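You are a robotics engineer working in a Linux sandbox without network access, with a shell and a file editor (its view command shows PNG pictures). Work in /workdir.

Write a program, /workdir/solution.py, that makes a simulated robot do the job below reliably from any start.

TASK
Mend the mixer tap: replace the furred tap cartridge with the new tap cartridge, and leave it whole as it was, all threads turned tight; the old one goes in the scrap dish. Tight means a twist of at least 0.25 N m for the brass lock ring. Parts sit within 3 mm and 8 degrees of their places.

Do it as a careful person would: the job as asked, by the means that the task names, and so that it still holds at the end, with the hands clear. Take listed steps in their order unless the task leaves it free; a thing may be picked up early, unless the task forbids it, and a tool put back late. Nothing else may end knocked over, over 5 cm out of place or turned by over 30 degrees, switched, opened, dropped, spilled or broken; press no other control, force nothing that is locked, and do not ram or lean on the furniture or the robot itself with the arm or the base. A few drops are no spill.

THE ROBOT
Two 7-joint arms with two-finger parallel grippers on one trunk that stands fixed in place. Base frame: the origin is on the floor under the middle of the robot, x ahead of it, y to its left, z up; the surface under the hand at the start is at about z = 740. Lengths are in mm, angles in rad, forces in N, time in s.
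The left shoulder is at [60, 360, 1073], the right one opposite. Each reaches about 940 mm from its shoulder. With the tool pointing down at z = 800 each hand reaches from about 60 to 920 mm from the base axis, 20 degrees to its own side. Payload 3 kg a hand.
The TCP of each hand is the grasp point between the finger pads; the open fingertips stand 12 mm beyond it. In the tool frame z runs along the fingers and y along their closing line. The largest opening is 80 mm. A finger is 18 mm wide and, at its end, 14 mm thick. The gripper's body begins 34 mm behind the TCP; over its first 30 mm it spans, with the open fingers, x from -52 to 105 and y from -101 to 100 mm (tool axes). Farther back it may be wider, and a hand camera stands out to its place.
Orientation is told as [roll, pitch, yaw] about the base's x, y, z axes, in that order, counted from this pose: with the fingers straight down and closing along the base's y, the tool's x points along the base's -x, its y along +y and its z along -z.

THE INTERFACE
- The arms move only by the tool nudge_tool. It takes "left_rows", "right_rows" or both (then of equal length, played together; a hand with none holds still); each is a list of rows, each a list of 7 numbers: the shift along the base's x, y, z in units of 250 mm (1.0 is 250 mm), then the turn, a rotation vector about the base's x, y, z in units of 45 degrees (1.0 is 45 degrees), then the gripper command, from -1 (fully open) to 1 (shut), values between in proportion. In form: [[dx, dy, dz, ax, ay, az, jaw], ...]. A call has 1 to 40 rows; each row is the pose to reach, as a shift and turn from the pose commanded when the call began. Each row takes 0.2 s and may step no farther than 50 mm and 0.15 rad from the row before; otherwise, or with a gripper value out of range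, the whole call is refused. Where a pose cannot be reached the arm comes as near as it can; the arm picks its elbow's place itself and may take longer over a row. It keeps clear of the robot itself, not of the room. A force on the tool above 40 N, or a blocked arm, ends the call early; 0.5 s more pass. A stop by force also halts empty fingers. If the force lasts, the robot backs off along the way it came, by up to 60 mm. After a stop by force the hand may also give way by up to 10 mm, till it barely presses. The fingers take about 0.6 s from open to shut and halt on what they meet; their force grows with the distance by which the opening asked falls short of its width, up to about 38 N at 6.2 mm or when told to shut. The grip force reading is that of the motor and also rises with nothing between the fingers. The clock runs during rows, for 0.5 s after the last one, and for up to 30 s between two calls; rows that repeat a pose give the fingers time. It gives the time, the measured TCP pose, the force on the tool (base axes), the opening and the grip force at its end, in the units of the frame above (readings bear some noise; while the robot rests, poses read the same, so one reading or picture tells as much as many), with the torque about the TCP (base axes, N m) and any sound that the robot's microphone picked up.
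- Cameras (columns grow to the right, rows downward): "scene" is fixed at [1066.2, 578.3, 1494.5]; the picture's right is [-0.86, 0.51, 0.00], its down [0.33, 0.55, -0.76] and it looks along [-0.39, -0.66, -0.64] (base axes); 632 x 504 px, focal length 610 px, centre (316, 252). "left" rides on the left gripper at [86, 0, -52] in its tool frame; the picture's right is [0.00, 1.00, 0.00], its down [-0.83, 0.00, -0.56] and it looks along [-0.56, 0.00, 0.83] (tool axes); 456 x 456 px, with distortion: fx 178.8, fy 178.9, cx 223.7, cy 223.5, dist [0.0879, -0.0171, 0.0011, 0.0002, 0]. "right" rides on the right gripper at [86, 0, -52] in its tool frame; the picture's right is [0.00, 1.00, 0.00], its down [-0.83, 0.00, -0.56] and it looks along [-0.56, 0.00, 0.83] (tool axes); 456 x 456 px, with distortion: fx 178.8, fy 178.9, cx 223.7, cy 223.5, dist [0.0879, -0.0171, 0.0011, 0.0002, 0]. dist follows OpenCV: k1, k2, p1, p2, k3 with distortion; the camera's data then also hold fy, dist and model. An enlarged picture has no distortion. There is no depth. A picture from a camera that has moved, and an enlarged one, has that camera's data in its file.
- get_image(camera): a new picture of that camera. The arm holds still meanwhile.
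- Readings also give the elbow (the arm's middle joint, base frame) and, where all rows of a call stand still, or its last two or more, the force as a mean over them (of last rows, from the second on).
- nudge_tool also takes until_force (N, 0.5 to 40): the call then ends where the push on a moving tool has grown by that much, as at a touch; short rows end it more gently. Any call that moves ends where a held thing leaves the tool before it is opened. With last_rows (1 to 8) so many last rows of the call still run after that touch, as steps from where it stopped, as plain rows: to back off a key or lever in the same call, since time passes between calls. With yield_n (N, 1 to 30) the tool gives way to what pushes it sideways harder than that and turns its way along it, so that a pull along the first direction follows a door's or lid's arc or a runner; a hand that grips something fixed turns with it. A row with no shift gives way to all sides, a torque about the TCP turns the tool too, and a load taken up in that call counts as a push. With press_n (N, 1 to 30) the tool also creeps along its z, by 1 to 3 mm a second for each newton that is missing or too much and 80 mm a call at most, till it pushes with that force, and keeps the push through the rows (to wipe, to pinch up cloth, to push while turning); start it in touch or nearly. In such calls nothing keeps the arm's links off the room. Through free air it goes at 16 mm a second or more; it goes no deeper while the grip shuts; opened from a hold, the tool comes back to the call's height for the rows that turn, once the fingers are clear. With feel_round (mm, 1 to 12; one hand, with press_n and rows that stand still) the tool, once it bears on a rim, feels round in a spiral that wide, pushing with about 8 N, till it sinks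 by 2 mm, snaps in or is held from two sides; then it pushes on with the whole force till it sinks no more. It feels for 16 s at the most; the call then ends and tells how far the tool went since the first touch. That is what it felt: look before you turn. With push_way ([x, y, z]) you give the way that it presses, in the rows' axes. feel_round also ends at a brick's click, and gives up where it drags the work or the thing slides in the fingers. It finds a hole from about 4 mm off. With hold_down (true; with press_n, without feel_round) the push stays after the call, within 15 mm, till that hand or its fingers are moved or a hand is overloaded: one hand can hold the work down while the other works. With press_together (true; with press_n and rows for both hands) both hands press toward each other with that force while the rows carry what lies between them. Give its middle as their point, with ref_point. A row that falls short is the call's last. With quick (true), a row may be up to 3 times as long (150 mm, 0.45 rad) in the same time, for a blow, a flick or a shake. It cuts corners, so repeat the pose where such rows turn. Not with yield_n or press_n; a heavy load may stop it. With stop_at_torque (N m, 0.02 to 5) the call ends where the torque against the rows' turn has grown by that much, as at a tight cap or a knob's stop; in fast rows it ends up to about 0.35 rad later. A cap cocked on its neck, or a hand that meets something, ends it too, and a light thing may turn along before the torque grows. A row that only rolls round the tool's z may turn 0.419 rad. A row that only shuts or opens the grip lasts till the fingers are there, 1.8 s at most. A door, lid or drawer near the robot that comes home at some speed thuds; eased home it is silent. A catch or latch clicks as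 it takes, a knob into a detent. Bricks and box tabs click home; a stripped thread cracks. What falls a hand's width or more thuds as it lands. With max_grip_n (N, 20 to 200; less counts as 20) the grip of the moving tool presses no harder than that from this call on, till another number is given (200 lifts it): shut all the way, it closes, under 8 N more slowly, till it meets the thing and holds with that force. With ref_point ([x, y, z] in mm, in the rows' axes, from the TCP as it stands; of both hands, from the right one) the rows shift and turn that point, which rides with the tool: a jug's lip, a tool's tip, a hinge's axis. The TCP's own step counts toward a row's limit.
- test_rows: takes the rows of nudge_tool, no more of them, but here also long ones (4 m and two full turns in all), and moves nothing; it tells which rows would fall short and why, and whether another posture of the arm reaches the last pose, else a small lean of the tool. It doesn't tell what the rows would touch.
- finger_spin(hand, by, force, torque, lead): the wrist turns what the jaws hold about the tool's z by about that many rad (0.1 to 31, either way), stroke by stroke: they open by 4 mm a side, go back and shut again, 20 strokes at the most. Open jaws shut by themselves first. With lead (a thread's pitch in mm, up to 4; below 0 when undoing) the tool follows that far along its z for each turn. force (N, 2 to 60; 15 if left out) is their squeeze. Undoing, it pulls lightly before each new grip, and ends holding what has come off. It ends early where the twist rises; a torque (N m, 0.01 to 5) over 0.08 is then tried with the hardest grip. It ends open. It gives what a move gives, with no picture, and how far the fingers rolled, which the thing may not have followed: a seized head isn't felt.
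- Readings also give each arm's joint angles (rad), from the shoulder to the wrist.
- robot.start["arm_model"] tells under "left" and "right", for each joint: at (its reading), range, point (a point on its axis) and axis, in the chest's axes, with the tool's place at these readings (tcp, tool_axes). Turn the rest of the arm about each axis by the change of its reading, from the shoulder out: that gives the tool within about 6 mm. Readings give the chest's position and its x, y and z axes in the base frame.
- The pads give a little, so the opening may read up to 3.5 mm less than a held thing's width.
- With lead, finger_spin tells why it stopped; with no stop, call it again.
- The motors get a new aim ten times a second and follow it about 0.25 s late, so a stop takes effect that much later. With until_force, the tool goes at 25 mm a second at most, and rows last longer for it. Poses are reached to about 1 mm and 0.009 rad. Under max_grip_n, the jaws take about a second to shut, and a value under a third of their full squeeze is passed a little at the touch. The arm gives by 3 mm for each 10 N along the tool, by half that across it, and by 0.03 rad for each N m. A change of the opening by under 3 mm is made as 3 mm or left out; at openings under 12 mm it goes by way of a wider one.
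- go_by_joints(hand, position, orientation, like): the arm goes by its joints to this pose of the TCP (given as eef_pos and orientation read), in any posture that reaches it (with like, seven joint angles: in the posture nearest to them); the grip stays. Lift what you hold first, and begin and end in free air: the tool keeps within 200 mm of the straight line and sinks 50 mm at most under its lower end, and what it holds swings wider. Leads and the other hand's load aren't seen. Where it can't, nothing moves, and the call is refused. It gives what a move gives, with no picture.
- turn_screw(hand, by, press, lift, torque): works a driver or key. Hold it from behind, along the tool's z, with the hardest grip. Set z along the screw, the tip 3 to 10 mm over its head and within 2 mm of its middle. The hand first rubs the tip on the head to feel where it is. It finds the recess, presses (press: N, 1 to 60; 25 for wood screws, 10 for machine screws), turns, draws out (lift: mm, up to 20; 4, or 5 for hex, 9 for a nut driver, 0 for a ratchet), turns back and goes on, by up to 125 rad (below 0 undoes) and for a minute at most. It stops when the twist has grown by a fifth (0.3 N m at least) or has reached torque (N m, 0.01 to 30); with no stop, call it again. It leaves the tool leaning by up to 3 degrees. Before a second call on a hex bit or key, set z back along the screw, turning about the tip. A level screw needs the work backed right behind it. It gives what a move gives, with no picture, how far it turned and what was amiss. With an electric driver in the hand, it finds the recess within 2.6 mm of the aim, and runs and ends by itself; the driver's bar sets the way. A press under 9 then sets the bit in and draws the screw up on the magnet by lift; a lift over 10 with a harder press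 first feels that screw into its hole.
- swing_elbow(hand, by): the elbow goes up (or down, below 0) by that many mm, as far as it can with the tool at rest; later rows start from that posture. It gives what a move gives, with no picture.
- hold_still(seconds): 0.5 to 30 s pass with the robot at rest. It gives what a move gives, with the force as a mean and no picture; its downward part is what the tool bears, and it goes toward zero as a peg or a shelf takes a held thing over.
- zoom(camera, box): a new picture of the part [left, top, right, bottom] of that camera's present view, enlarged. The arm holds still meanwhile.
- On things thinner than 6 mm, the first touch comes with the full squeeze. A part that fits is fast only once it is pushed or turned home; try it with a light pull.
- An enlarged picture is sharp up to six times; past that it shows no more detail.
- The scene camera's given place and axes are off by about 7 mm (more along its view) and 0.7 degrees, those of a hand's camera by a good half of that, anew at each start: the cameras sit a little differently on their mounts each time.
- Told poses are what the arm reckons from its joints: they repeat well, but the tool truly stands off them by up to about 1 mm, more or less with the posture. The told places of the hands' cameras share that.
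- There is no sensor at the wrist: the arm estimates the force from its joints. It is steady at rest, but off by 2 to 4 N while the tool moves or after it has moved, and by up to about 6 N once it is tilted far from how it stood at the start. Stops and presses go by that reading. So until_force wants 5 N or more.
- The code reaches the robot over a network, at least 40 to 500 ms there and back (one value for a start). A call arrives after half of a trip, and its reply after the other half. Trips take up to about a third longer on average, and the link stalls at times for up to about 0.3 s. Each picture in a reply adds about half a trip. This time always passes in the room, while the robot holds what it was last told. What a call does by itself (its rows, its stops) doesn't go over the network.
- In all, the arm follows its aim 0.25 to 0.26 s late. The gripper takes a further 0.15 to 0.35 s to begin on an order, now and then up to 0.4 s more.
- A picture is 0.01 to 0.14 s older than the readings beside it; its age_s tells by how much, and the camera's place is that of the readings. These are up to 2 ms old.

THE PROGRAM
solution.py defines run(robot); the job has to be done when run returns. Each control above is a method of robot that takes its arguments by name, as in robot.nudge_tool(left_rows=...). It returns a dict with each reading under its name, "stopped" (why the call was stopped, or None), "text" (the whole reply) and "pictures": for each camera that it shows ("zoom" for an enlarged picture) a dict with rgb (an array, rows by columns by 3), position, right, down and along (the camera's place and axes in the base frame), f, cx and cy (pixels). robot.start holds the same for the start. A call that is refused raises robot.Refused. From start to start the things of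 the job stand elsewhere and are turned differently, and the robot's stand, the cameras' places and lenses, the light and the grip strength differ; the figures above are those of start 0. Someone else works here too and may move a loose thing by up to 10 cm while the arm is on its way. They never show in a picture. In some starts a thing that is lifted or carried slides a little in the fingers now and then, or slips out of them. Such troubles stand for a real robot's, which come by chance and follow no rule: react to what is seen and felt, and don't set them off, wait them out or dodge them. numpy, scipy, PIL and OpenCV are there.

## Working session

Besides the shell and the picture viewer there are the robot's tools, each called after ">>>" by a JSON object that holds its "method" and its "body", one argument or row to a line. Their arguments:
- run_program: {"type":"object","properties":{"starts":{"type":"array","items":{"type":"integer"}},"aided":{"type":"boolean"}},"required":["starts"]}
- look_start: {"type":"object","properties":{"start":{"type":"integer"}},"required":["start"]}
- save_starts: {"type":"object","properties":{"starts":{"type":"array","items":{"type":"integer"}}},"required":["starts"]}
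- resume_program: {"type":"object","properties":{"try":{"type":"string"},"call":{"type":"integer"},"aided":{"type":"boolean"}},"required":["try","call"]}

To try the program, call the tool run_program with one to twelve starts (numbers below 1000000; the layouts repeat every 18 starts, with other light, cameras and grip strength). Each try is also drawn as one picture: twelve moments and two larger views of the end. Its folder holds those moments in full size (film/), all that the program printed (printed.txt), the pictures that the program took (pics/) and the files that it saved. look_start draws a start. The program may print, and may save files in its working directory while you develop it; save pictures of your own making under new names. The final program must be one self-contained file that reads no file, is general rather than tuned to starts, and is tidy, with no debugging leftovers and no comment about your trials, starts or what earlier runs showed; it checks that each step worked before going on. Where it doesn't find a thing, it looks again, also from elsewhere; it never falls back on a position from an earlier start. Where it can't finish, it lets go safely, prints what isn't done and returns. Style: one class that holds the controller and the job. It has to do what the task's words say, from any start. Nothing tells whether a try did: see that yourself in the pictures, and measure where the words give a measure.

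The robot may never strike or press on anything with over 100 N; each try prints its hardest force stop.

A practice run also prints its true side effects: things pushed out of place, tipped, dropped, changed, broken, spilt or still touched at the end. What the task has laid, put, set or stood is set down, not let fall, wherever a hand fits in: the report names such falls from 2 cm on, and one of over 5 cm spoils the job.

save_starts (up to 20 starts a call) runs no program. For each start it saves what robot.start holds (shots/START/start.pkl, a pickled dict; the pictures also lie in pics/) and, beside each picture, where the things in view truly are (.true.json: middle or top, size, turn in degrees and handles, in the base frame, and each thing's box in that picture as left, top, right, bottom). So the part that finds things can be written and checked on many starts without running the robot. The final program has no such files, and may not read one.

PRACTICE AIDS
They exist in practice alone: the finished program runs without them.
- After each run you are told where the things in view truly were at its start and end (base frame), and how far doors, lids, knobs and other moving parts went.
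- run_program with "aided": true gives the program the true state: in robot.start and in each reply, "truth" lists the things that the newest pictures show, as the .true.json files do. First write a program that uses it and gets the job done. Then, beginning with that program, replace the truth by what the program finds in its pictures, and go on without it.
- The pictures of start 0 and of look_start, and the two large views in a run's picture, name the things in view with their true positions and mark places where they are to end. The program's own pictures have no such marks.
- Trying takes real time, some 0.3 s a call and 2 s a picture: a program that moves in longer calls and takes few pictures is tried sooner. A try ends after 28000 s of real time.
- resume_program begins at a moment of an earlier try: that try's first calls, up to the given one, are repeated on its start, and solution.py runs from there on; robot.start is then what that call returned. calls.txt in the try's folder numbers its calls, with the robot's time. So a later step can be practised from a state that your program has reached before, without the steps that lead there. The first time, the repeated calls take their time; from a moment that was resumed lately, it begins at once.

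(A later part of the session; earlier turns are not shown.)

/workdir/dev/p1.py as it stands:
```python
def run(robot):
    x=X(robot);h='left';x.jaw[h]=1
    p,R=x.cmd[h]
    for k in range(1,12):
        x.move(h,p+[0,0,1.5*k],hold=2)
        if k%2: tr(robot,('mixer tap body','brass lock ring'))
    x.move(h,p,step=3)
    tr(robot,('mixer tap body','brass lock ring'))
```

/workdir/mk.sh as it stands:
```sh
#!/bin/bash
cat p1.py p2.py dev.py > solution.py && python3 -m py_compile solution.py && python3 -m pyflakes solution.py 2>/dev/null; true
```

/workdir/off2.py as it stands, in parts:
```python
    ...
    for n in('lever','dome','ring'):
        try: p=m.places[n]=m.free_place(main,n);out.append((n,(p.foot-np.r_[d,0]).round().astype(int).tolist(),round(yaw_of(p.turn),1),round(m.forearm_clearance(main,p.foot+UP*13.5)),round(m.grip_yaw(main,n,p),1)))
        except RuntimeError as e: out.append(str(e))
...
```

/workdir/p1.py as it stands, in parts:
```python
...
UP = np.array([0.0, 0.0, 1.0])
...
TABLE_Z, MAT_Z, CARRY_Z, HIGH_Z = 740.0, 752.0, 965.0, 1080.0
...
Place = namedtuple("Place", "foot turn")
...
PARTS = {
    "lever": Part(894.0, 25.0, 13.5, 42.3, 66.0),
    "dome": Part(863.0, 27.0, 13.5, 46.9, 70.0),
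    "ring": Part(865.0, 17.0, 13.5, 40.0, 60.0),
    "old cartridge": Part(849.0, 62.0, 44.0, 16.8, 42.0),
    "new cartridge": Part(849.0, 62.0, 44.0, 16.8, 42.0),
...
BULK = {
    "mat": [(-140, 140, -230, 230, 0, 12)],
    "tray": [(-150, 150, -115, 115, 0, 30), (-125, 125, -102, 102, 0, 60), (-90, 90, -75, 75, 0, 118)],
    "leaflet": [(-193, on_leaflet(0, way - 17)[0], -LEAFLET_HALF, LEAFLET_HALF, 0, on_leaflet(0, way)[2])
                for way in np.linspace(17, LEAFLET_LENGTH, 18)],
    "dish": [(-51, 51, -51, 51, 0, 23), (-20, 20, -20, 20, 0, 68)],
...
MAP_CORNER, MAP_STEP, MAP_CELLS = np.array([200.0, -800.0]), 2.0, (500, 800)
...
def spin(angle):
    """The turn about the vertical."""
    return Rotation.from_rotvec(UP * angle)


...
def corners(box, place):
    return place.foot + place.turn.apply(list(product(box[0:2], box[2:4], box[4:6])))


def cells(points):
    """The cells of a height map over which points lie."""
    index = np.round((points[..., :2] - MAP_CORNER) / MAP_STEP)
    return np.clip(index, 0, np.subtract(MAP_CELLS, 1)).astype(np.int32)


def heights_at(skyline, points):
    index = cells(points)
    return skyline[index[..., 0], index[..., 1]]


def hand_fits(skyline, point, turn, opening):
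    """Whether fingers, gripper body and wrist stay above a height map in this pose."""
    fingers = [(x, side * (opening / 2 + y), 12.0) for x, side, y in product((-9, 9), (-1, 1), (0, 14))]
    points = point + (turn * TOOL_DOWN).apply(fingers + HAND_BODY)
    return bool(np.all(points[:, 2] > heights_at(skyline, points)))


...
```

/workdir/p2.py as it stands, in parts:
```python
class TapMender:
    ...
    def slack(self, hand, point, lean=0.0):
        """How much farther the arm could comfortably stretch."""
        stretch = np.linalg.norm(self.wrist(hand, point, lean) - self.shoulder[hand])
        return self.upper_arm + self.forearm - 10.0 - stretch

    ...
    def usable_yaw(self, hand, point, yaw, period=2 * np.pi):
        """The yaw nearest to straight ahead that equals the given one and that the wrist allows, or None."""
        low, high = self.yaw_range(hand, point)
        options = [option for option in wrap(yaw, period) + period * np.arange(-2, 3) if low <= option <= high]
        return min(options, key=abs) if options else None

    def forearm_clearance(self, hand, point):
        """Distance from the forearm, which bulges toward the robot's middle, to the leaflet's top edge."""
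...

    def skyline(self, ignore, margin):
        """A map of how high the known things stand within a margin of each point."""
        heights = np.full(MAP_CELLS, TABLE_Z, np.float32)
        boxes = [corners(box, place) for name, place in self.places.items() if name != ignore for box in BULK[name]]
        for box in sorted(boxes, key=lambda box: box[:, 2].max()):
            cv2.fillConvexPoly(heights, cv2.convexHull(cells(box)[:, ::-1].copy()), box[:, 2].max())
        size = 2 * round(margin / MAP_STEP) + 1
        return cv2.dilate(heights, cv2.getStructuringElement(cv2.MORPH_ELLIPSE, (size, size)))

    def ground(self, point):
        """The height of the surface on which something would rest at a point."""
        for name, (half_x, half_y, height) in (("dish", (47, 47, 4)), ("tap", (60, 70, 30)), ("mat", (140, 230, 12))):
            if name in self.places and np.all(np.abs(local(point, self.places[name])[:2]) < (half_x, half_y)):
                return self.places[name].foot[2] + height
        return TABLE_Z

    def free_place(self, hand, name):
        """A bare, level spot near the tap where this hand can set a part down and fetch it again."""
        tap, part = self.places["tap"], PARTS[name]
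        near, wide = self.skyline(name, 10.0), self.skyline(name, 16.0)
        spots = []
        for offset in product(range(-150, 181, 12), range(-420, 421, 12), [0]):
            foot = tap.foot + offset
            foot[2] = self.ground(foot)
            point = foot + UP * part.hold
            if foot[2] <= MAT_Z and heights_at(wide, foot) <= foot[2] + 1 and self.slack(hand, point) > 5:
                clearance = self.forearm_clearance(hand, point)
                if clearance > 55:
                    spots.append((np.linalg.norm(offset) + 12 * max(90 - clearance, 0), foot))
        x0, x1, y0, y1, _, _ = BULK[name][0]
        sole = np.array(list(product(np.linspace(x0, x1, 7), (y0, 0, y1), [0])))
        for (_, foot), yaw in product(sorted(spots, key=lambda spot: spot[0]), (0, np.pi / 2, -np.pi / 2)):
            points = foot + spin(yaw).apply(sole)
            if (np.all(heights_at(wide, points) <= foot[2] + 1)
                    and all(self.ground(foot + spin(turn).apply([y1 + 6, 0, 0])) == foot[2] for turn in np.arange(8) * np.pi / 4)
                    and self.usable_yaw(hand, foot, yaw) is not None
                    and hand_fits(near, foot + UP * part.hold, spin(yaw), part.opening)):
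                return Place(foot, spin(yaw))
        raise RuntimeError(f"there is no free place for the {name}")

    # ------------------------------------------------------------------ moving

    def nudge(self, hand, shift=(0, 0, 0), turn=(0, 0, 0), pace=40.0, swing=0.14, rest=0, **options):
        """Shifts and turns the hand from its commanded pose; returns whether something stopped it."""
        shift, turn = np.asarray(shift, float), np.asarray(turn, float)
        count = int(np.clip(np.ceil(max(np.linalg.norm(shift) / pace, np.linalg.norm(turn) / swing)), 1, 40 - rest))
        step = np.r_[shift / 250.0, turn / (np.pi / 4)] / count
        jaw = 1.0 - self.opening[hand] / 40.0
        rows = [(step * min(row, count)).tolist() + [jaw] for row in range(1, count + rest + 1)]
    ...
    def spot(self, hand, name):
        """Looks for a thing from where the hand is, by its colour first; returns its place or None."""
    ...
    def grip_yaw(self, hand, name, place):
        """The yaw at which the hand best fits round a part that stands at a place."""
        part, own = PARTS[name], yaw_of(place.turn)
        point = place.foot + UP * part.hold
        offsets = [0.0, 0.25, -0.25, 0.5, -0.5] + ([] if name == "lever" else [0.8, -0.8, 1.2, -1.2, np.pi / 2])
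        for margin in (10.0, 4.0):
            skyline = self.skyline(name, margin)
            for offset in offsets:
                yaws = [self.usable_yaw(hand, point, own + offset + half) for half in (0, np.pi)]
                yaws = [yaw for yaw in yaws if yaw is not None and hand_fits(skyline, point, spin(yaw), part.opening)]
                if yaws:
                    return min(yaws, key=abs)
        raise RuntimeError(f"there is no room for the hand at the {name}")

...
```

```bash
cd /workdir && python3 - <<'EOF'
s=open('p2.py').read()
a=s.index('    def skyline(self');b=s.index('    def ground(self')
s=s[:a]+'''    def skyline(self, ignore, margin):
        return height_map({name: place for name, place in self.places.items() if name != ignore}, margin)

'''+s[b:]
a=s.index('    def free_place(self');b=s.index('    # ------------------------------------------------------------------ moving')
s=s[:a]+'''    def level_spots(self, hand):
        """The level spots that a hand reaches upright, those near the tap and clear of the leaflet first."""
        spots = []
        for offset in product(range(-90, 181, 12), range(-480, 481, 12), [0]):
            foot = self.places["tap"].foot + offset
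            foot[2] = self.ground(foot)
            point = foot + UP * 13.5
            if foot[2] <= MAT_Z and self.slack(hand, point) > 5 and self.forearm_clearance(hand, point) > 55:
                if all(self.ground(foot + corner) == foot[2] for corner in product((-27, 27), (-27, 27), [0])):
                    spots.append((np.linalg.norm(offset) + 12 * max(90 - self.forearm_clearance(hand, point), 0), foot))
        return [foot for _, foot in sorted(spots, key=lambda spot: spot[0])]

    def free_places(self, hand, name, spots, things):
        """Yields the places among these spots and things where a hand can set a part down and fetch it again."""
        part = PARTS[name]
        near, wide = height_map(things, 8.0), height_map(things, 14.0)
        x0, x1, y0, y1, _, _ = BULK[name][0]
        sole = np.array(list(product(np.linspace(x0, x1, 7), (y0, 0, y1), [0])))
        for foot, yaw in product(spots, (0, np.pi / 2, -np.pi / 2)):
            if (np.all(heights_at(wide, foot + spin(yaw).apply(sole)) <= foot[2] + 1)
                    and self.usable_yaw(hand, foot, yaw) is not None
                    and hand_fits(near, foot + UP * part.hold, spin(yaw), part.opening)):
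                yield Place(foot, spin(yaw))

    def free_place(self, hand, name):
        """The best free place for a part that leaves room for those that still have to come off the tap."""
        spots = self.level_spots(hand)
        others = {other: place for other, place in self.places.items() if other != name}
        for place in self.free_places(hand, name, spots, others):
            things = {**others, name: place}
            for other in self.fitted[:0:-1] if "old cartridge" in self.fitted else []:
                things[other] = next(self.free_places(hand, other, spots, things), None)
                if things[other] is None:
                    break
            else:
                return place
        raise RuntimeError(f"there is no free place for the {name}")

'''+s[b:]
open('p2.py','w').write(s)
s=open('p1.py').read()
s=s.replace('''def heights_at(skyline''','''def height_map(things, margin):
    """A map of how high these things, given by name and place, stand within a margin of each point."""
    heights = np.full(MAP_CELLS, TABLE_Z, np.float32)
    boxes = [corners(box, place) for name, place in things.items() for box in BULK[name]]
    for box in sorted(boxes, key=lambda box: box[:, 2].max()):
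        cv2.fillConvexPoly(heights, cv2.convexHull(cells(box)[:, ::-1].copy()), box[:, 2].max())
    size = 2 * round(margin / MAP_STEP) + 1
    return cv2.dilate(heights, cv2.getStructuringElement(cv2.MORPH_ELLIPSE, (size, size)))


def heights_at(skyline''')
s=s.replace('42.3, 66.0','42.3, 60.0').replace('46.9, 70.0','46.9, 64.0').replace('40.0, 60.0','40.0, 56.0')
open('p1.py','w').write(s)
s=open('off2.py').read()
s=s.replace("try: p=m.places[n]","m.fitted.remove(n)\n        try: p=m.places[n]")
open('off2.py','w').write(s)
EOF
sed -i 's/for margin in (10.0, 4.0):/for margin in (8.0, 3.0):/' p2.py
python3 off2.py; ./mk.sh
```

```text
0 l [('lever', [-18, 408, 740], (0.0), 90, (0.0)), ('dome', [-90, 432, 740], (0.0), 91, (0.0)), ('ring', [-6, 468, 740], (1.6), 117, (1.6)), ('cart', (2.49), (0.8))] 0.9
1 l [('lever', [-6, 420, 740], (0.0), 93, (0.0)), ('dome', [-78, 432, 740], (0.0), 89, (0.0)), ('ring', [6, 276, 740], (-1.6), 73, (-1.6)), ('cart', (0.7), (-0.5))] 0.9
2 l [('lever', [102, 120, 752], (-1.6), 148, (-1.6)), ('dome', [102, 192, 752], (-1.6), 159, (-1.6)), ('ring', [-6, 276, 740], (-1.6), 125, (-1.6)), ('cart', (0.52), (0.0))] 1.8
3 l [('lever', [30, 288, 740], (0.0), 94, (0.0)), ('dome', [-30, 336, 740], (0.0), 97, (0.0)), ('ring', [54, 348, 740], (1.6), 120, (1.6)), ('cart', (-0.75), (0.0))] 1.1
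4 l [('lever', [18, 276, 740], (1.6), 102, (1.6)), ('dome', [90, 288, 740], (0.0), 93, (0.0)), ('ring', [-42, 324, 740], (0.0), 91, (0.0)), ('cart', (1.59), (0.0))] 1.2
5 l [('lever', [102, 120, 752], (-1.6), 121, (-1.6)), ('dome', [102, 192, 752], (1.6), 132, (1.6)), ('ring', [-6, 276, 740], (-1.6), 112, (-1.6)), ('cart', (0.77), (0.0))] 1.9
6 l [('lever', [-6, 384, 740], (0.0), 92, (0.0)), ('dome', [-78, 408, 740], (0.0), 90, (0.0)), ('ring', [6, 444, 740], (1.6), 113, (1.6)), ('cart', (-0.94), (0.0))] 0.9
7 l [('lever', [102, 192, 752], (0.0), 86, (0.0)), ('dome', [-6, 276, 740], (-1.6), 96, (-1.6)), ('ring', [78, 276, 740], (1.6), 98, (1.6)), ('cart', (0.82), (0.0))] 1.2
8 l [('lever', [102, 120, 752], (-1.6), 119, (-1.6)), ('dome', [102, 192, 752], (-1.6), 138, (-1.6)), ('ring', [-6, 276, 740], (-1.6), 120, (-1.6)), ('cart', (1.73), (-1.2))] 1.5
9 l [('lever', [18, 276, 740], (1.6), 100, (1.6)), ('dome', [90, 288, 740], (0.0), 92, (0.0)), ('ring', [-42, 324, 740], (0.0), 90, (0.0)), ('cart', (1.36), (0.8))] 1.3
10 l [('lever', [30, 288, 740], (0.0), 95, (0.0)), ('dome', [-30, 336, 740], (0.0), 94, (0.0)), ('ring', [54, 348, 740], (1.6), 116, (1.6)), ('cart', (0.91), (0.0))] 1.2
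11 l [('lever', [102, 120, 752], (-1.6), 117, (-1.6)), ('dome', [102, 192, 752], (1.6), 128, (1.6)), ('ring', [-6, 276, 740], (-1.6), 110, (-1.6)), ('cart', (-1.26), (0.0))] 1.6
12 r [('lever', [6, -168, 752], (0.0), 68, (0.0)), ('dome', [6, -300, 740], (-1.6), 81, (-1.6)), ('ring', [-6, -108, 752], (1.6), 59, (1.6)), ('cart', (0.3), (-0.5))] 1.1
13 l [('lever', [102, 120, 752], (-1.6), 102, (-1.6)), ('dome', [102, 192, 752], (-1.6), 122, (-1.6)), ('ring', [-6, 276, 740], (-1.6), 113, (-1.6)), ('cart', (2.86), (0.8))] 1.6
14 l [('lever', [30, 288, 740], (0.0), 104, (0.0)), ('dome', [-42, 312, 740], (0.0), 94, (0.0)), ('ring', [42, 348, 740], (1.6), 136, (1.6)), ('cart', (3.23), (0.0))] 1.1
15 l [('lever', [102, 120, 752], (-1.6), 138, (-1.6)), ('dome', [102, 192, 752], (-1.6), 152, (-1.6)), ('ring', [-6, 276, 740], (-1.6), 121, (-1.6)), ('cart', (2.34), (0.0))] 1.8
16 l [('lever', [102, 120, 752], (-1.6), 121, (-1.6)), ('dome', [102, 192, 752], (1.6), 131, (1.6)), ('ring', [-6, 276, 740], (-1.6), 113, (-1.6)), ('cart', (-1.32), (0.5))] 1.8
17 l [('lever', [-6, 312, 740], (0.0), 91, (0.0)), ('dome', [-78, 348, 740], (0.0), 89, (0.0)), ('ring', [6, 372, 740], (1.6), 113, (1.6)), ('cart', (-0.33), (0.0))] 0.9
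```

```bash
cd /workdir && ls && wc -l p1.py p2.py dev.py && cat p1.py
```

```text
__pycache__
acc.py
aided.py
arm.py
cal.py
cal2.py
core.py
data.py
dev
dev.py
ds.py
dv.py
fix.pkl
lib.py
lv.sh
mk.sh
mont.py
off.py
off2.py
ov.py
p1.py
p2.py
pics
pl.py
prm.py
runs
shapes.py
shots
solution.py
start0
t1.py
t2.py
t3.py
t4.py
t5.py
t6.py
tb.py
tl.py
tl2.py
tmp
ts.py
tv.py
v1.py
vis.py
  344 p1.py
  677 p2.py
   66 dev.py
 1087 total
"""Mends a mixer tap: strips it, swaps the cartridge and builds it up again. Lengths in mm, angles in rad."""
from collections import namedtuple
from itertools import product

import cv2
import numpy as np
from scipy.ndimage import map_coordinates
from scipy.optimize import least_squares, minimize
from scipy.spatial.transform import Rotation

HANDS = ("left", "right")
UP = np.array([0.0, 0.0, 1.0])
TOOL_DOWN = Rotation.from_matrix(np.diag([-1.0, 1.0, -1.0]))
TABLE_Z, MAT_Z, CARRY_Z, HIGH_Z = 740.0, 752.0, 965.0, 1080.0

# Where a thing is: the middle of its foot and its attitude.
Place = namedtuple("Place", "foot turn")
# A picture without distortion: the camera's place, its axes as columns, focal length and centre.
View = namedtuple("View", "rgb eye axes f centre")
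# How a thing looks. outside, bore: (height, radius) profiles of a turned body; rims: its sharp circles as
# (height, radius[, y]); boxes: (x from, x to, y from, y to, z from, z to); lines: further edges as runs of points.
Shape = namedtuple("Shape", "outside bore rims boxes lines", defaults=((),) * 5)
# How a part is handled. seat: the height of its foot on the tap; hold: of the grip over that foot.
Part = namedtuple("Part", "seat height hold width opening")
# How a thing is looked for: its colour and the height at which that shows, its radius, the yaw after which it
# looks the same again, and the least score of its edges.
Looks = namedtuple("Looks", "colour height radius period score")


def rounded_rim(half_x, half_y, corner, height):
    """The straight runs of a level rectangle with rounded corners."""
    return ([[(side * half_x, y, height) for y in (corner - half_y, half_y - corner)] for side in (-1, 1)]
            + [[(x, side * half_y, height) for x in (corner - half_x, half_x - corner)] for side in (-1, 1)])


def on_leaflet(y, way):
    """The point of the leaflet, which leans back from its foot, that lies so far along it and up it."""
    return -way * np.sin(LEAFLET_LEAN), y, way * np.cos(LEAFLET_LEAN)


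LEAFLET_HALF, LEAFLET_LENGTH, LEAFLET_LEAN = 210.0, 306.0, np.pi / 6
# Its edges and printed frames as (y, way up, y, way up).
LEAFLET_LINES = [(-210, 0, -210, 306), (210, 0, 210, 306), (-210, 306, 210, 306), (-201, 11, -201, 274),
                 (201, 11, 201, 274), (-201, 11, 201, 11), (-201, 143, 201, 143), (-201, 274, 201, 274),
                 (-101, 11, -101, 274), (0, 143, 0, 274), (101, 143, 101, 274), (51, 11, 51, 143),
                 (102, 16, 102, 121), (191, 16, 191, 121), (102, 16, 191, 16), (102, 121, 191, 121)]
CARTRIDGE = Shape(outside=[(0, 12.4), (29.5, 12.4), (29.6, 8.8), (43.6, 8.8)],
                  rims=[(0, 12.4), (29.5, 12.4), (29.6, 8.8), (43.6, 8.6)],
                  boxes=[(-3.9, 3.9, -3.9, 3.9, 43.6, 60.6), (-2.8, 2.8, 12, 14.5, 3, 23.5),
                         (-2.8, 2.8, -14.5, -12, 3, 23.5)])
SHAPES = {
    "mat": Shape(boxes=[(-140, 140, -230, 230, 0, 12)]),
    "tray": Shape(lines=rounded_rim(150, 115, 30, 28) + rounded_rim(143, 108, 25, 28)),
    "leaflet": Shape(lines=[[on_leaflet(*line[:2]), on_leaflet(*line[2:])] for line in LEAFLET_LINES]),
    "dish": Shape(lines=rounded_rim(50, 50, 10, 21) + rounded_rim(47, 47, 8, 22)),
    "tap": Shape(outside=[(30, 23.3), (110, 23.3)], boxes=[(-60, 60, -70, 70, 0, 30)]),
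    "seat": Shape(outside=[(80, 23.3), (110.6, 23.3), (110.7, 17), (123, 17)],
                  bore=[(97, 13), (121.6, 13), (123, 14.1)],
                  rims=[(110.6, 23.2), (123, 17), (123, 14.1), (121.6, 13)]),
    "lever": Shape(outside=[(0, 21.1), (20.2, 21.1), (25, 16)],
                   rims=[(0, 21.1), (20.2, 21), (25, 16), (25.2, 2.5, 4), (25.2, 2.5, -4)],
                   lines=[[(20, side * 10.7, 24.5), (72, side * 8, 31)] for side in (-1, 1)]),
    "dome": Shape(outside=[(0, 23.5), (14, 23.4), (18, 23), (21, 22), (24, 20.4), (26, 17.2), (27.4, 13)],
                  bore=[(0, 21.5), (20, 21), (24.3, 17), (24.4, 10.4), (27.5, 10.4)],
                  rims=[(0, 23.5), (0, 21.5), (27.4, 10.4), (24.4, 10.4)]),
    "ring": Shape(outside=[(0, 20.3), (16, 20.3), (17, 19.5)], bore=[(0, 17), (13, 17), (13.1, 10.2), (17, 10.2)],
                  rims=[(0, 20.3), (0, 17), (17, 19.5), (17, 10.2)]),
    "old cartridge": CARTRIDGE,
    "new cartridge": CARTRIDGE,
}
PARTS = {
    "lever": Part(894.0, 25.0, 13.5, 42.3, 60.0),
    "dome": Part(863.0, 27.0, 13.5, 46.9, 64.0),
    "ring": Part(865.0, 17.0, 13.5, 40.0, 56.0),
    "old cartridge": Part(849.0, 62.0, 44.0, 16.8, 42.0),
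    "new cartridge": Part(849.0, 62.0, 44.0, 16.8, 42.0),
}
# The room that each thing takes up, as boxes. The dish keeps room for the cartridge that will stand in it.
BULK = {
    "mat": [(-140, 140, -230, 230, 0, 12)],
    "tray": [(-150, 150, -115, 115, 0, 30), (-125, 125, -102, 102, 0, 60), (-90, 90, -75, 75, 0, 118)],
    "leaflet": [(-193, on_leaflet(0, way - 17)[0], -LEAFLET_HALF, LEAFLET_HALF, 0, on_leaflet(0, way)[2])
                for way in np.linspace(17, LEAFLET_LENGTH, 18)],
    "dish": [(-51, 51, -51, 51, 0, 23), (-20, 20, -20, 20, 0, 68)],
    "tap": [(-61, 61, -71, 71, 0, 31), (-27, 120, -27, 27, 0, 175)],
    "lever": [(-22, 76, -22, 22, 0, 32)],
    "dome": [(-24, 24, -24, 24, 0, 28)],
    "ring": [(-21, 21, -21, 21, 0, 17)],
    "old cartridge": [(-13, 13, -15, 15, 0, 62)],
    "new cartridge": [(-13, 13, -15, 15, 0, 62)],
}
LOOKS = {
    "mat": Looks("green", 12.0, 270.0, np.pi, 0.30),
    "tray": Looks("teal", 60.0, 190.0, np.pi, 0.18),
    "dish": Looks("red", 12.0, 70.0, np.pi / 2, 0.28),
    "tap": Looks("wood", 30.0, 92.0, np.pi, 0.22),
    "lever": Looks(None, 20.0, 28.0, 2 * np.pi, 0.15),
    "dome": Looks(None, 14.0, 28.0, 0.0, 0.14),
    "ring": Looks("wood", 10.0, 26.0, 0.0, 0.18),
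    "old cartridge": Looks(None, 20.0, 36.0, np.pi, 0.15),
    "new cartridge": Looks("deep blue", 20.0, 36.0, np.pi, 0.15),
}
THREAD_PITCH, DOT_GAP, DOT_Z = 1.5, 8.0, 919.2
# Points on the gripper's body and on the wrist, in the tool's frame.
HAND_BODY = (list(product(np.linspace(-32, 32, 5), np.linspace(-101, 101, 15), [-31.0]))
             + list(product(np.linspace(-52, 105, 12), (-24, -8, 8, 24), [-31.0]))
             + list(product((-60, 0, 60), (-60, 0, 60), (-130, -180, -230))))
MAP_CORNER, MAP_STEP, MAP_CELLS = np.array([200.0, -800.0]), 2.0, (500, 800)
EDGE_DIRECTIONS = 16


# ---------------------------------------------------------------------- geometry

def spin(angle):
    """The turn about the vertical."""
    return Rotation.from_rotvec(UP * angle)


def wrap(angle, period=2 * np.pi):
    """The angle nearest to zero among those a whole number of periods away."""
    return (angle + period / 2) % period - period / 2


def yaw_of(turn):
    """The part of a turn that goes about the vertical."""
    _, _, z, w = turn.as_quat()
    return wrap(2 * np.arctan2(z, w))


def unit(vector):
    return vector / np.linalg.norm(vector)


def local(points, place):
    """Points as seen from a place."""
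    return place.turn.inv().apply(points - place.foot)


def corners(box, place):
    return place.foot + place.turn.apply(list(product(box[0:2], box[2:4], box[4:6])))


def cells(points):
    """The cells of a height map over which points lie."""
    index = np.round((points[..., :2] - MAP_CORNER) / MAP_STEP)
    return np.clip(index, 0, np.subtract(MAP_CELLS, 1)).astype(np.int32)


def height_map(things, margin):
    """A map of how high these things, given by name and place, stand within a margin of each point."""
    heights = np.full(MAP_CELLS, TABLE_Z, np.float32)
    boxes = [corners(box, place) for name, place in things.items() for box in BULK[name]]
    for box in sorted(boxes, key=lambda box: box[:, 2].max()):
        cv2.fillConvexPoly(heights, cv2.convexHull(cells(box)[:, ::-1].copy()), box[:, 2].max())
    size = 2 * round(margin / MAP_STEP) + 1
    return cv2.dilate(heights, cv2.getStructuringElement(cv2.MORPH_ELLIPSE, (size, size)))


def heights_at(skyline, points):
    index = cells(points)
    return skyline[index[..., 0], index[..., 1]]


def hand_fits(skyline, point, turn, opening):
    """Whether fingers, gripper body and wrist stay above a height map in this pose."""
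    fingers = [(x, side * (opening / 2 + y), 12.0) for x, side, y in product((-9, 9), (-1, 1), (0, 14))]
    points = point + (turn * TOOL_DOWN).apply(fingers + HAND_BODY)
    return bool(np.all(points[:, 2] > heights_at(skyline, points)))


def is_inside(shape, points):
    x, y, z = np.moveaxis(points, -1, 0)
    inside = np.zeros(x.shape, bool)
    if shape.outside:
        radius = np.hypot(x, y)
        inside = radius < np.interp(z, *np.transpose(shape.outside), left=0, right=0) - 0.2
        if shape.bore:
            inside &= radius > np.interp(z, *np.transpose(shape.bore), left=-1, right=-1) + 0.2
    for x0, x1, y0, y1, z0, z1 in shape.boxes:
        inside |= (x0 < x) & (x < x1) & (y0 < y) & (y < y1) & (z0 < z) & (z < z1)
    return inside


def edge_runs(shape, eye):
    """The edges and the silhouette of a shape as runs of points, for an eye in the shape's frame."""
    runs = [np.array(line, float) for line in shape.lines]
    angles = np.linspace(0, 2 * np.pi, 73)
    for height, radius, *offset in shape.rims:
        runs.append(np.c_[radius * np.cos(angles), radius * np.sin(angles) + sum(offset), np.full(73, height)])
    for x0, x1, y0, y1, z0, z1 in shape.boxes:
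        corners = [(x0, y0), (x1, y0), (x1, y1), (x0, y1), (x0, y0)]
        runs += [np.array([(*one, z), (*other, z)]) for z in (z0, z1) for one, other in zip(corners, corners[1:])]
        runs += [np.array([(x, y, z0), (x, y, z1)]) for x, y in corners[:4]]
    for low, high in zip(shape.outside, shape.outside[1:]):
        heights, radii = np.array([low, high], float).T
        cosine = (radii[0] + np.diff(radii) / np.diff(heights) * (eye[2] - heights[0])) / np.hypot(*eye[:2])
        if abs(cosine[0]) < 1:
            for angle in np.arctan2(eye[1], eye[0]) + np.array([-1, 1]) * np.arccos(cosine):
                runs.append(np.c_[radii * np.cos(angle), radii * np.sin(angle), heights])
    return runs


def visible_edges(model, eye, place, spacing):
    """Middles and spans of short edge pieces that an eye sees of a model, a list of (shape, height) at a place."""
    eye = local(eye, place)
    middles, spans = [], []
    for shape, height in model:
        for run in edge_runs(shape, eye - UP * height):
            length = np.r_[0, np.cumsum(np.linalg.norm(np.diff(run, axis=0), axis=1))]
            steps = np.linspace(0, length[-1], int(np.ceil(length[-1] / spacing)) + 1)
            points = np.transpose([np.interp(steps, length, column) for column in run.T]) + UP * height
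            middles.append((points[1:] + points[:-1]) / 2)
            spans.append(np.diff(points, axis=0))
    middles, spans = np.concatenate(middles), np.concatenate(spans)
    sight = (eye - middles) / np.linalg.norm(eye - middles, axis=1, keepdims=True)
    rays = middles[:, None] + sight[:, None] * np.geomspace(0.8, 120, 40)[:, None]
    hidden = np.any([is_inside(shape, rays - UP * height).any(axis=1) for shape, height in model], axis=0)
    return place.turn.apply(middles[~hidden]), place.turn.apply(spans[~hidden])


# ---------------------------------------------------------------------- pictures

def view_of(picture, mount_error=(0, 0, 0, 0, 0, 0)):
    """A picture with its camera's data, corrected by a shift and a turn in the camera's own axes."""
    axes = np.transpose([picture["right"], picture["down"], picture["along"]])
    return View(np.asarray(picture["rgb"]), picture["position"] + axes @ mount_error[:3],
                axes @ Rotation.from_rotvec(mount_error[3:]).as_matrix(), picture["f"],
                np.array([picture["cx"], picture["cy"]]))


def pixels(view, points):
    seen = (points - view.eye) @ view.axes
    return view.centre + view.f * seen[..., :2] / np.maximum(seen[..., 2:], 1.0)


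def on_level(view, pixel, height):
    """The point at a height that a pixel shows."""
    ray = view.axes @ np.r_[(pixel - view.centre) / view.f, 1.0]
    return view.eye + ray * (height - view.eye[2]) / min(ray[2], -0.01)


def patches(view, colour, level=0.0):
    """Centres and areas in pixels of the patches of a colour, the largest first; level asks for a deeper tint."""
    red, green, blue = np.moveaxis(np.log(cv2.GaussianBlur(view.rgb.astype(np.float32), (0, 0), 1.0) + 8), -1, 0)
    tint = {"red": np.minimum(red - green - 0.3, (red - green) / 2 - (green - blue)),
            "blue": np.minimum(blue - red - 0.3, blue - green - 0.1),
            "deep blue": np.minimum(blue - red - 0.55, blue - green - 0.28),
            "green": np.minimum(green - red - 0.15, green - blue + 0.1),
            "teal": np.minimum(green - red - 0.45, blue - red - 0.4),
            "wood": np.minimum(red - green - 0.15, green - blue - 0.3)}[colour]
    mask = cv2.morphologyEx((tint > level).astype(np.uint8), cv2.MORPH_OPEN, np.ones((3, 3)))
    found = []
    for contour in cv2.findContours(mask, cv2.RETR_EXTERNAL, cv2.CHAIN_APPROX_NONE)[0]:
        moments = cv2.moments(cv2.convexHull(contour))
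        if moments["m00"] > 8:
            found.append((np.array([moments["m10"], moments["m01"]]) / moments["m00"], moments["m00"]))
    return sorted(found, key=lambda patch: -patch[1])


def lever_dots(view, height):
    """The pixels of the red and the blue dot on the lever's top, or None."""
    best, least = None, 1.0
    for level in (0.0, 0.2, 0.4):
        for (red, red_area), (blue, blue_area) in product(patches(view, "red", level), patches(view, "blue", level)):
            gap = np.linalg.norm(on_level(view, red, height) - on_level(view, blue, height))
            size = np.sqrt(red_area * blue_area) / (0.24 * np.sum((red - blue) ** 2) + 1)
            misfit = np.abs(np.log([(gap / DOT_GAP) ** 2 + 1e-6, red_area / blue_area, size])).sum()
            if misfit < least:
                best, least = np.array([red, blue]), misfit
    return best


def edge_maps(view, blur):
    """For each direction, how clearly an edge with that normal passes through each pixel."""
    image = cv2.GaussianBlur(np.sqrt(view.rgb.astype(np.float32) + 10), (0, 0), 1.2)
    dx, dy = cv2.Sobel(image, -1, 1, 0), cv2.Sobel(image, -1, 0, 1)
    xx, xy, yy = (dx * dx).sum(axis=2), (dx * dy).sum(axis=2), (dy * dy).sum(axis=2)
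    strength = np.sqrt(xx + yy)
    ridge = np.maximum(strength - cv2.GaussianBlur(strength, (0, 0), 2.5), 0)
    ridge /= ridge + 0.15 * strength + 0.6 * np.median(strength) + 0.02
    normal = np.arctan2(2 * xy, xx - yy) / 2
    return np.array([cv2.GaussianBlur(ridge * np.cos(normal - step * np.pi / EDGE_DIRECTIONS) ** 24, (0, 0), blur)
                     for step in range(EDGE_DIRECTIONS)], np.float32)


def edge_score(view, maps, feet, middles, spans):
    """How well edge pieces lie on a picture's edges, for each of several feet from which they are counted."""
    at = pixels(view, feet[:, None] + middles)
    along = pixels(view, feet.mean(axis=0) + middles + spans) - pixels(view, feet.mean(axis=0) + middles)
    direction = np.round(np.arctan2(along[:, 0], -along[:, 1]) / np.pi * EDGE_DIRECTIONS) % EDGE_DIRECTIONS
    values = map_coordinates(maps, [np.broadcast_to(direction, at.shape[:-1]), at[..., 1], at[..., 0]], order=1)
    weights = np.linalg.norm(along, axis=1)
    return values @ weights / (weights.sum() + 1e-6)


def match(view, model, guesses, reach, free_yaw=True):
    """Slides a model, level and within a reach, from each guessed place onto a picture: the best (score, place)."""
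    pixel = np.linalg.norm(guesses[0].foot - view.eye) / view.f
    step = max(reach / 18, 2.5 * pixel)
    coarse, fine = edge_maps(view, 0.6 * step / pixel), edge_maps(view, 0.8)
    line = step * np.arange(-int(reach / step), int(reach / step) + 1)
    grid = np.array(list(product(line, line, [0.0])))
    starts = []
    for guess in guesses:
        scores = edge_score(view, coarse, guess.foot + grid, *visible_edges(model, view.eye, guess, 12 * pixel))
        for _ in range(3):
            best = grid[scores.argmax()]
            starts.append((scores.max(), Place(guess.foot + best, guess.turn)))
            scores[np.linalg.norm(grid - best, axis=1) < 2.5 * step] = -1
    fits = [settle(view, fine, model, settle(view, coarse, model, start, step, free_yaw)[1], 1.5 * pixel, free_yaw)
            for _, start in sorted(starts, key=lambda start: -start[0])[:6]]
    return max(fits, key=lambda fit: fit[0])


def settle(view, maps, model, place, step, free_yaw):
    """Climbs from a place to the nearest one at which a model lies best on the edges: (score, place)."""
    middles, spans = visible_edges(model, view.eye, place, 6 * np.linalg.norm(place.foot - view.eye) / view.f)
    per_mm = free_yaw / np.linalg.norm(middles[:, :2], axis=1).mean()

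    def misfit(change):
        turn = spin(change[2] * per_mm)
        return -edge_score(view, maps, place.foot + [[*change[:2], 0]], turn.apply(middles), turn.apply(spans))[0]

    fit = minimize(misfit, np.zeros(3), method="Nelder-Mead",
                   options=dict(initial_simplex=np.eye(4, 3, -1) * step, xatol=step / 15, fatol=1.0))
    return -fit.fun, Place(place.foot + [*fit.x[:2], 0], spin(fit.x[2] * per_mm) * place.turn)


def fit_mount(pictures, dots, top):
    """The camera error and the tap's place that best explain the lever's dots in several pictures, and the misfit."""
    def misfits(values):
        error, middle, yaw = values[:6], values[6:9], values[9]
        points = middle + np.outer([-0.5, 0.5], spin(yaw).apply([0, DOT_GAP, 0]))
        rows = []
        for picture, seen in zip(pictures, dots):
            view = view_of(picture, error)
            red, blue = (pixels(view, points) - seen) * np.linalg.norm(middle - view.eye) / view.f
            rows += [(red + blue) / 0.3, (blue - red) / 0.05]
        return np.r_[np.ravel(rows), error / [4, 4, 6, 0.007, 0.007, 0.007], (middle[2] - DOT_Z) / 0.7]

    red, blue = (on_level(view_of(pictures[0]), dot, DOT_Z) for dot in dots[0])
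    yaw = np.arctan2(red[0] - blue[0], blue[1] - red[1])
    fit = least_squares(misfits, np.r_[np.zeros(6), top, yaw], x_scale="jac")
    return np.sqrt(np.mean(fit.fun ** 2)), fit.x[:6], Place(np.r_[fit.x[6:8], MAT_Z], spin(fit.x[9]))
```

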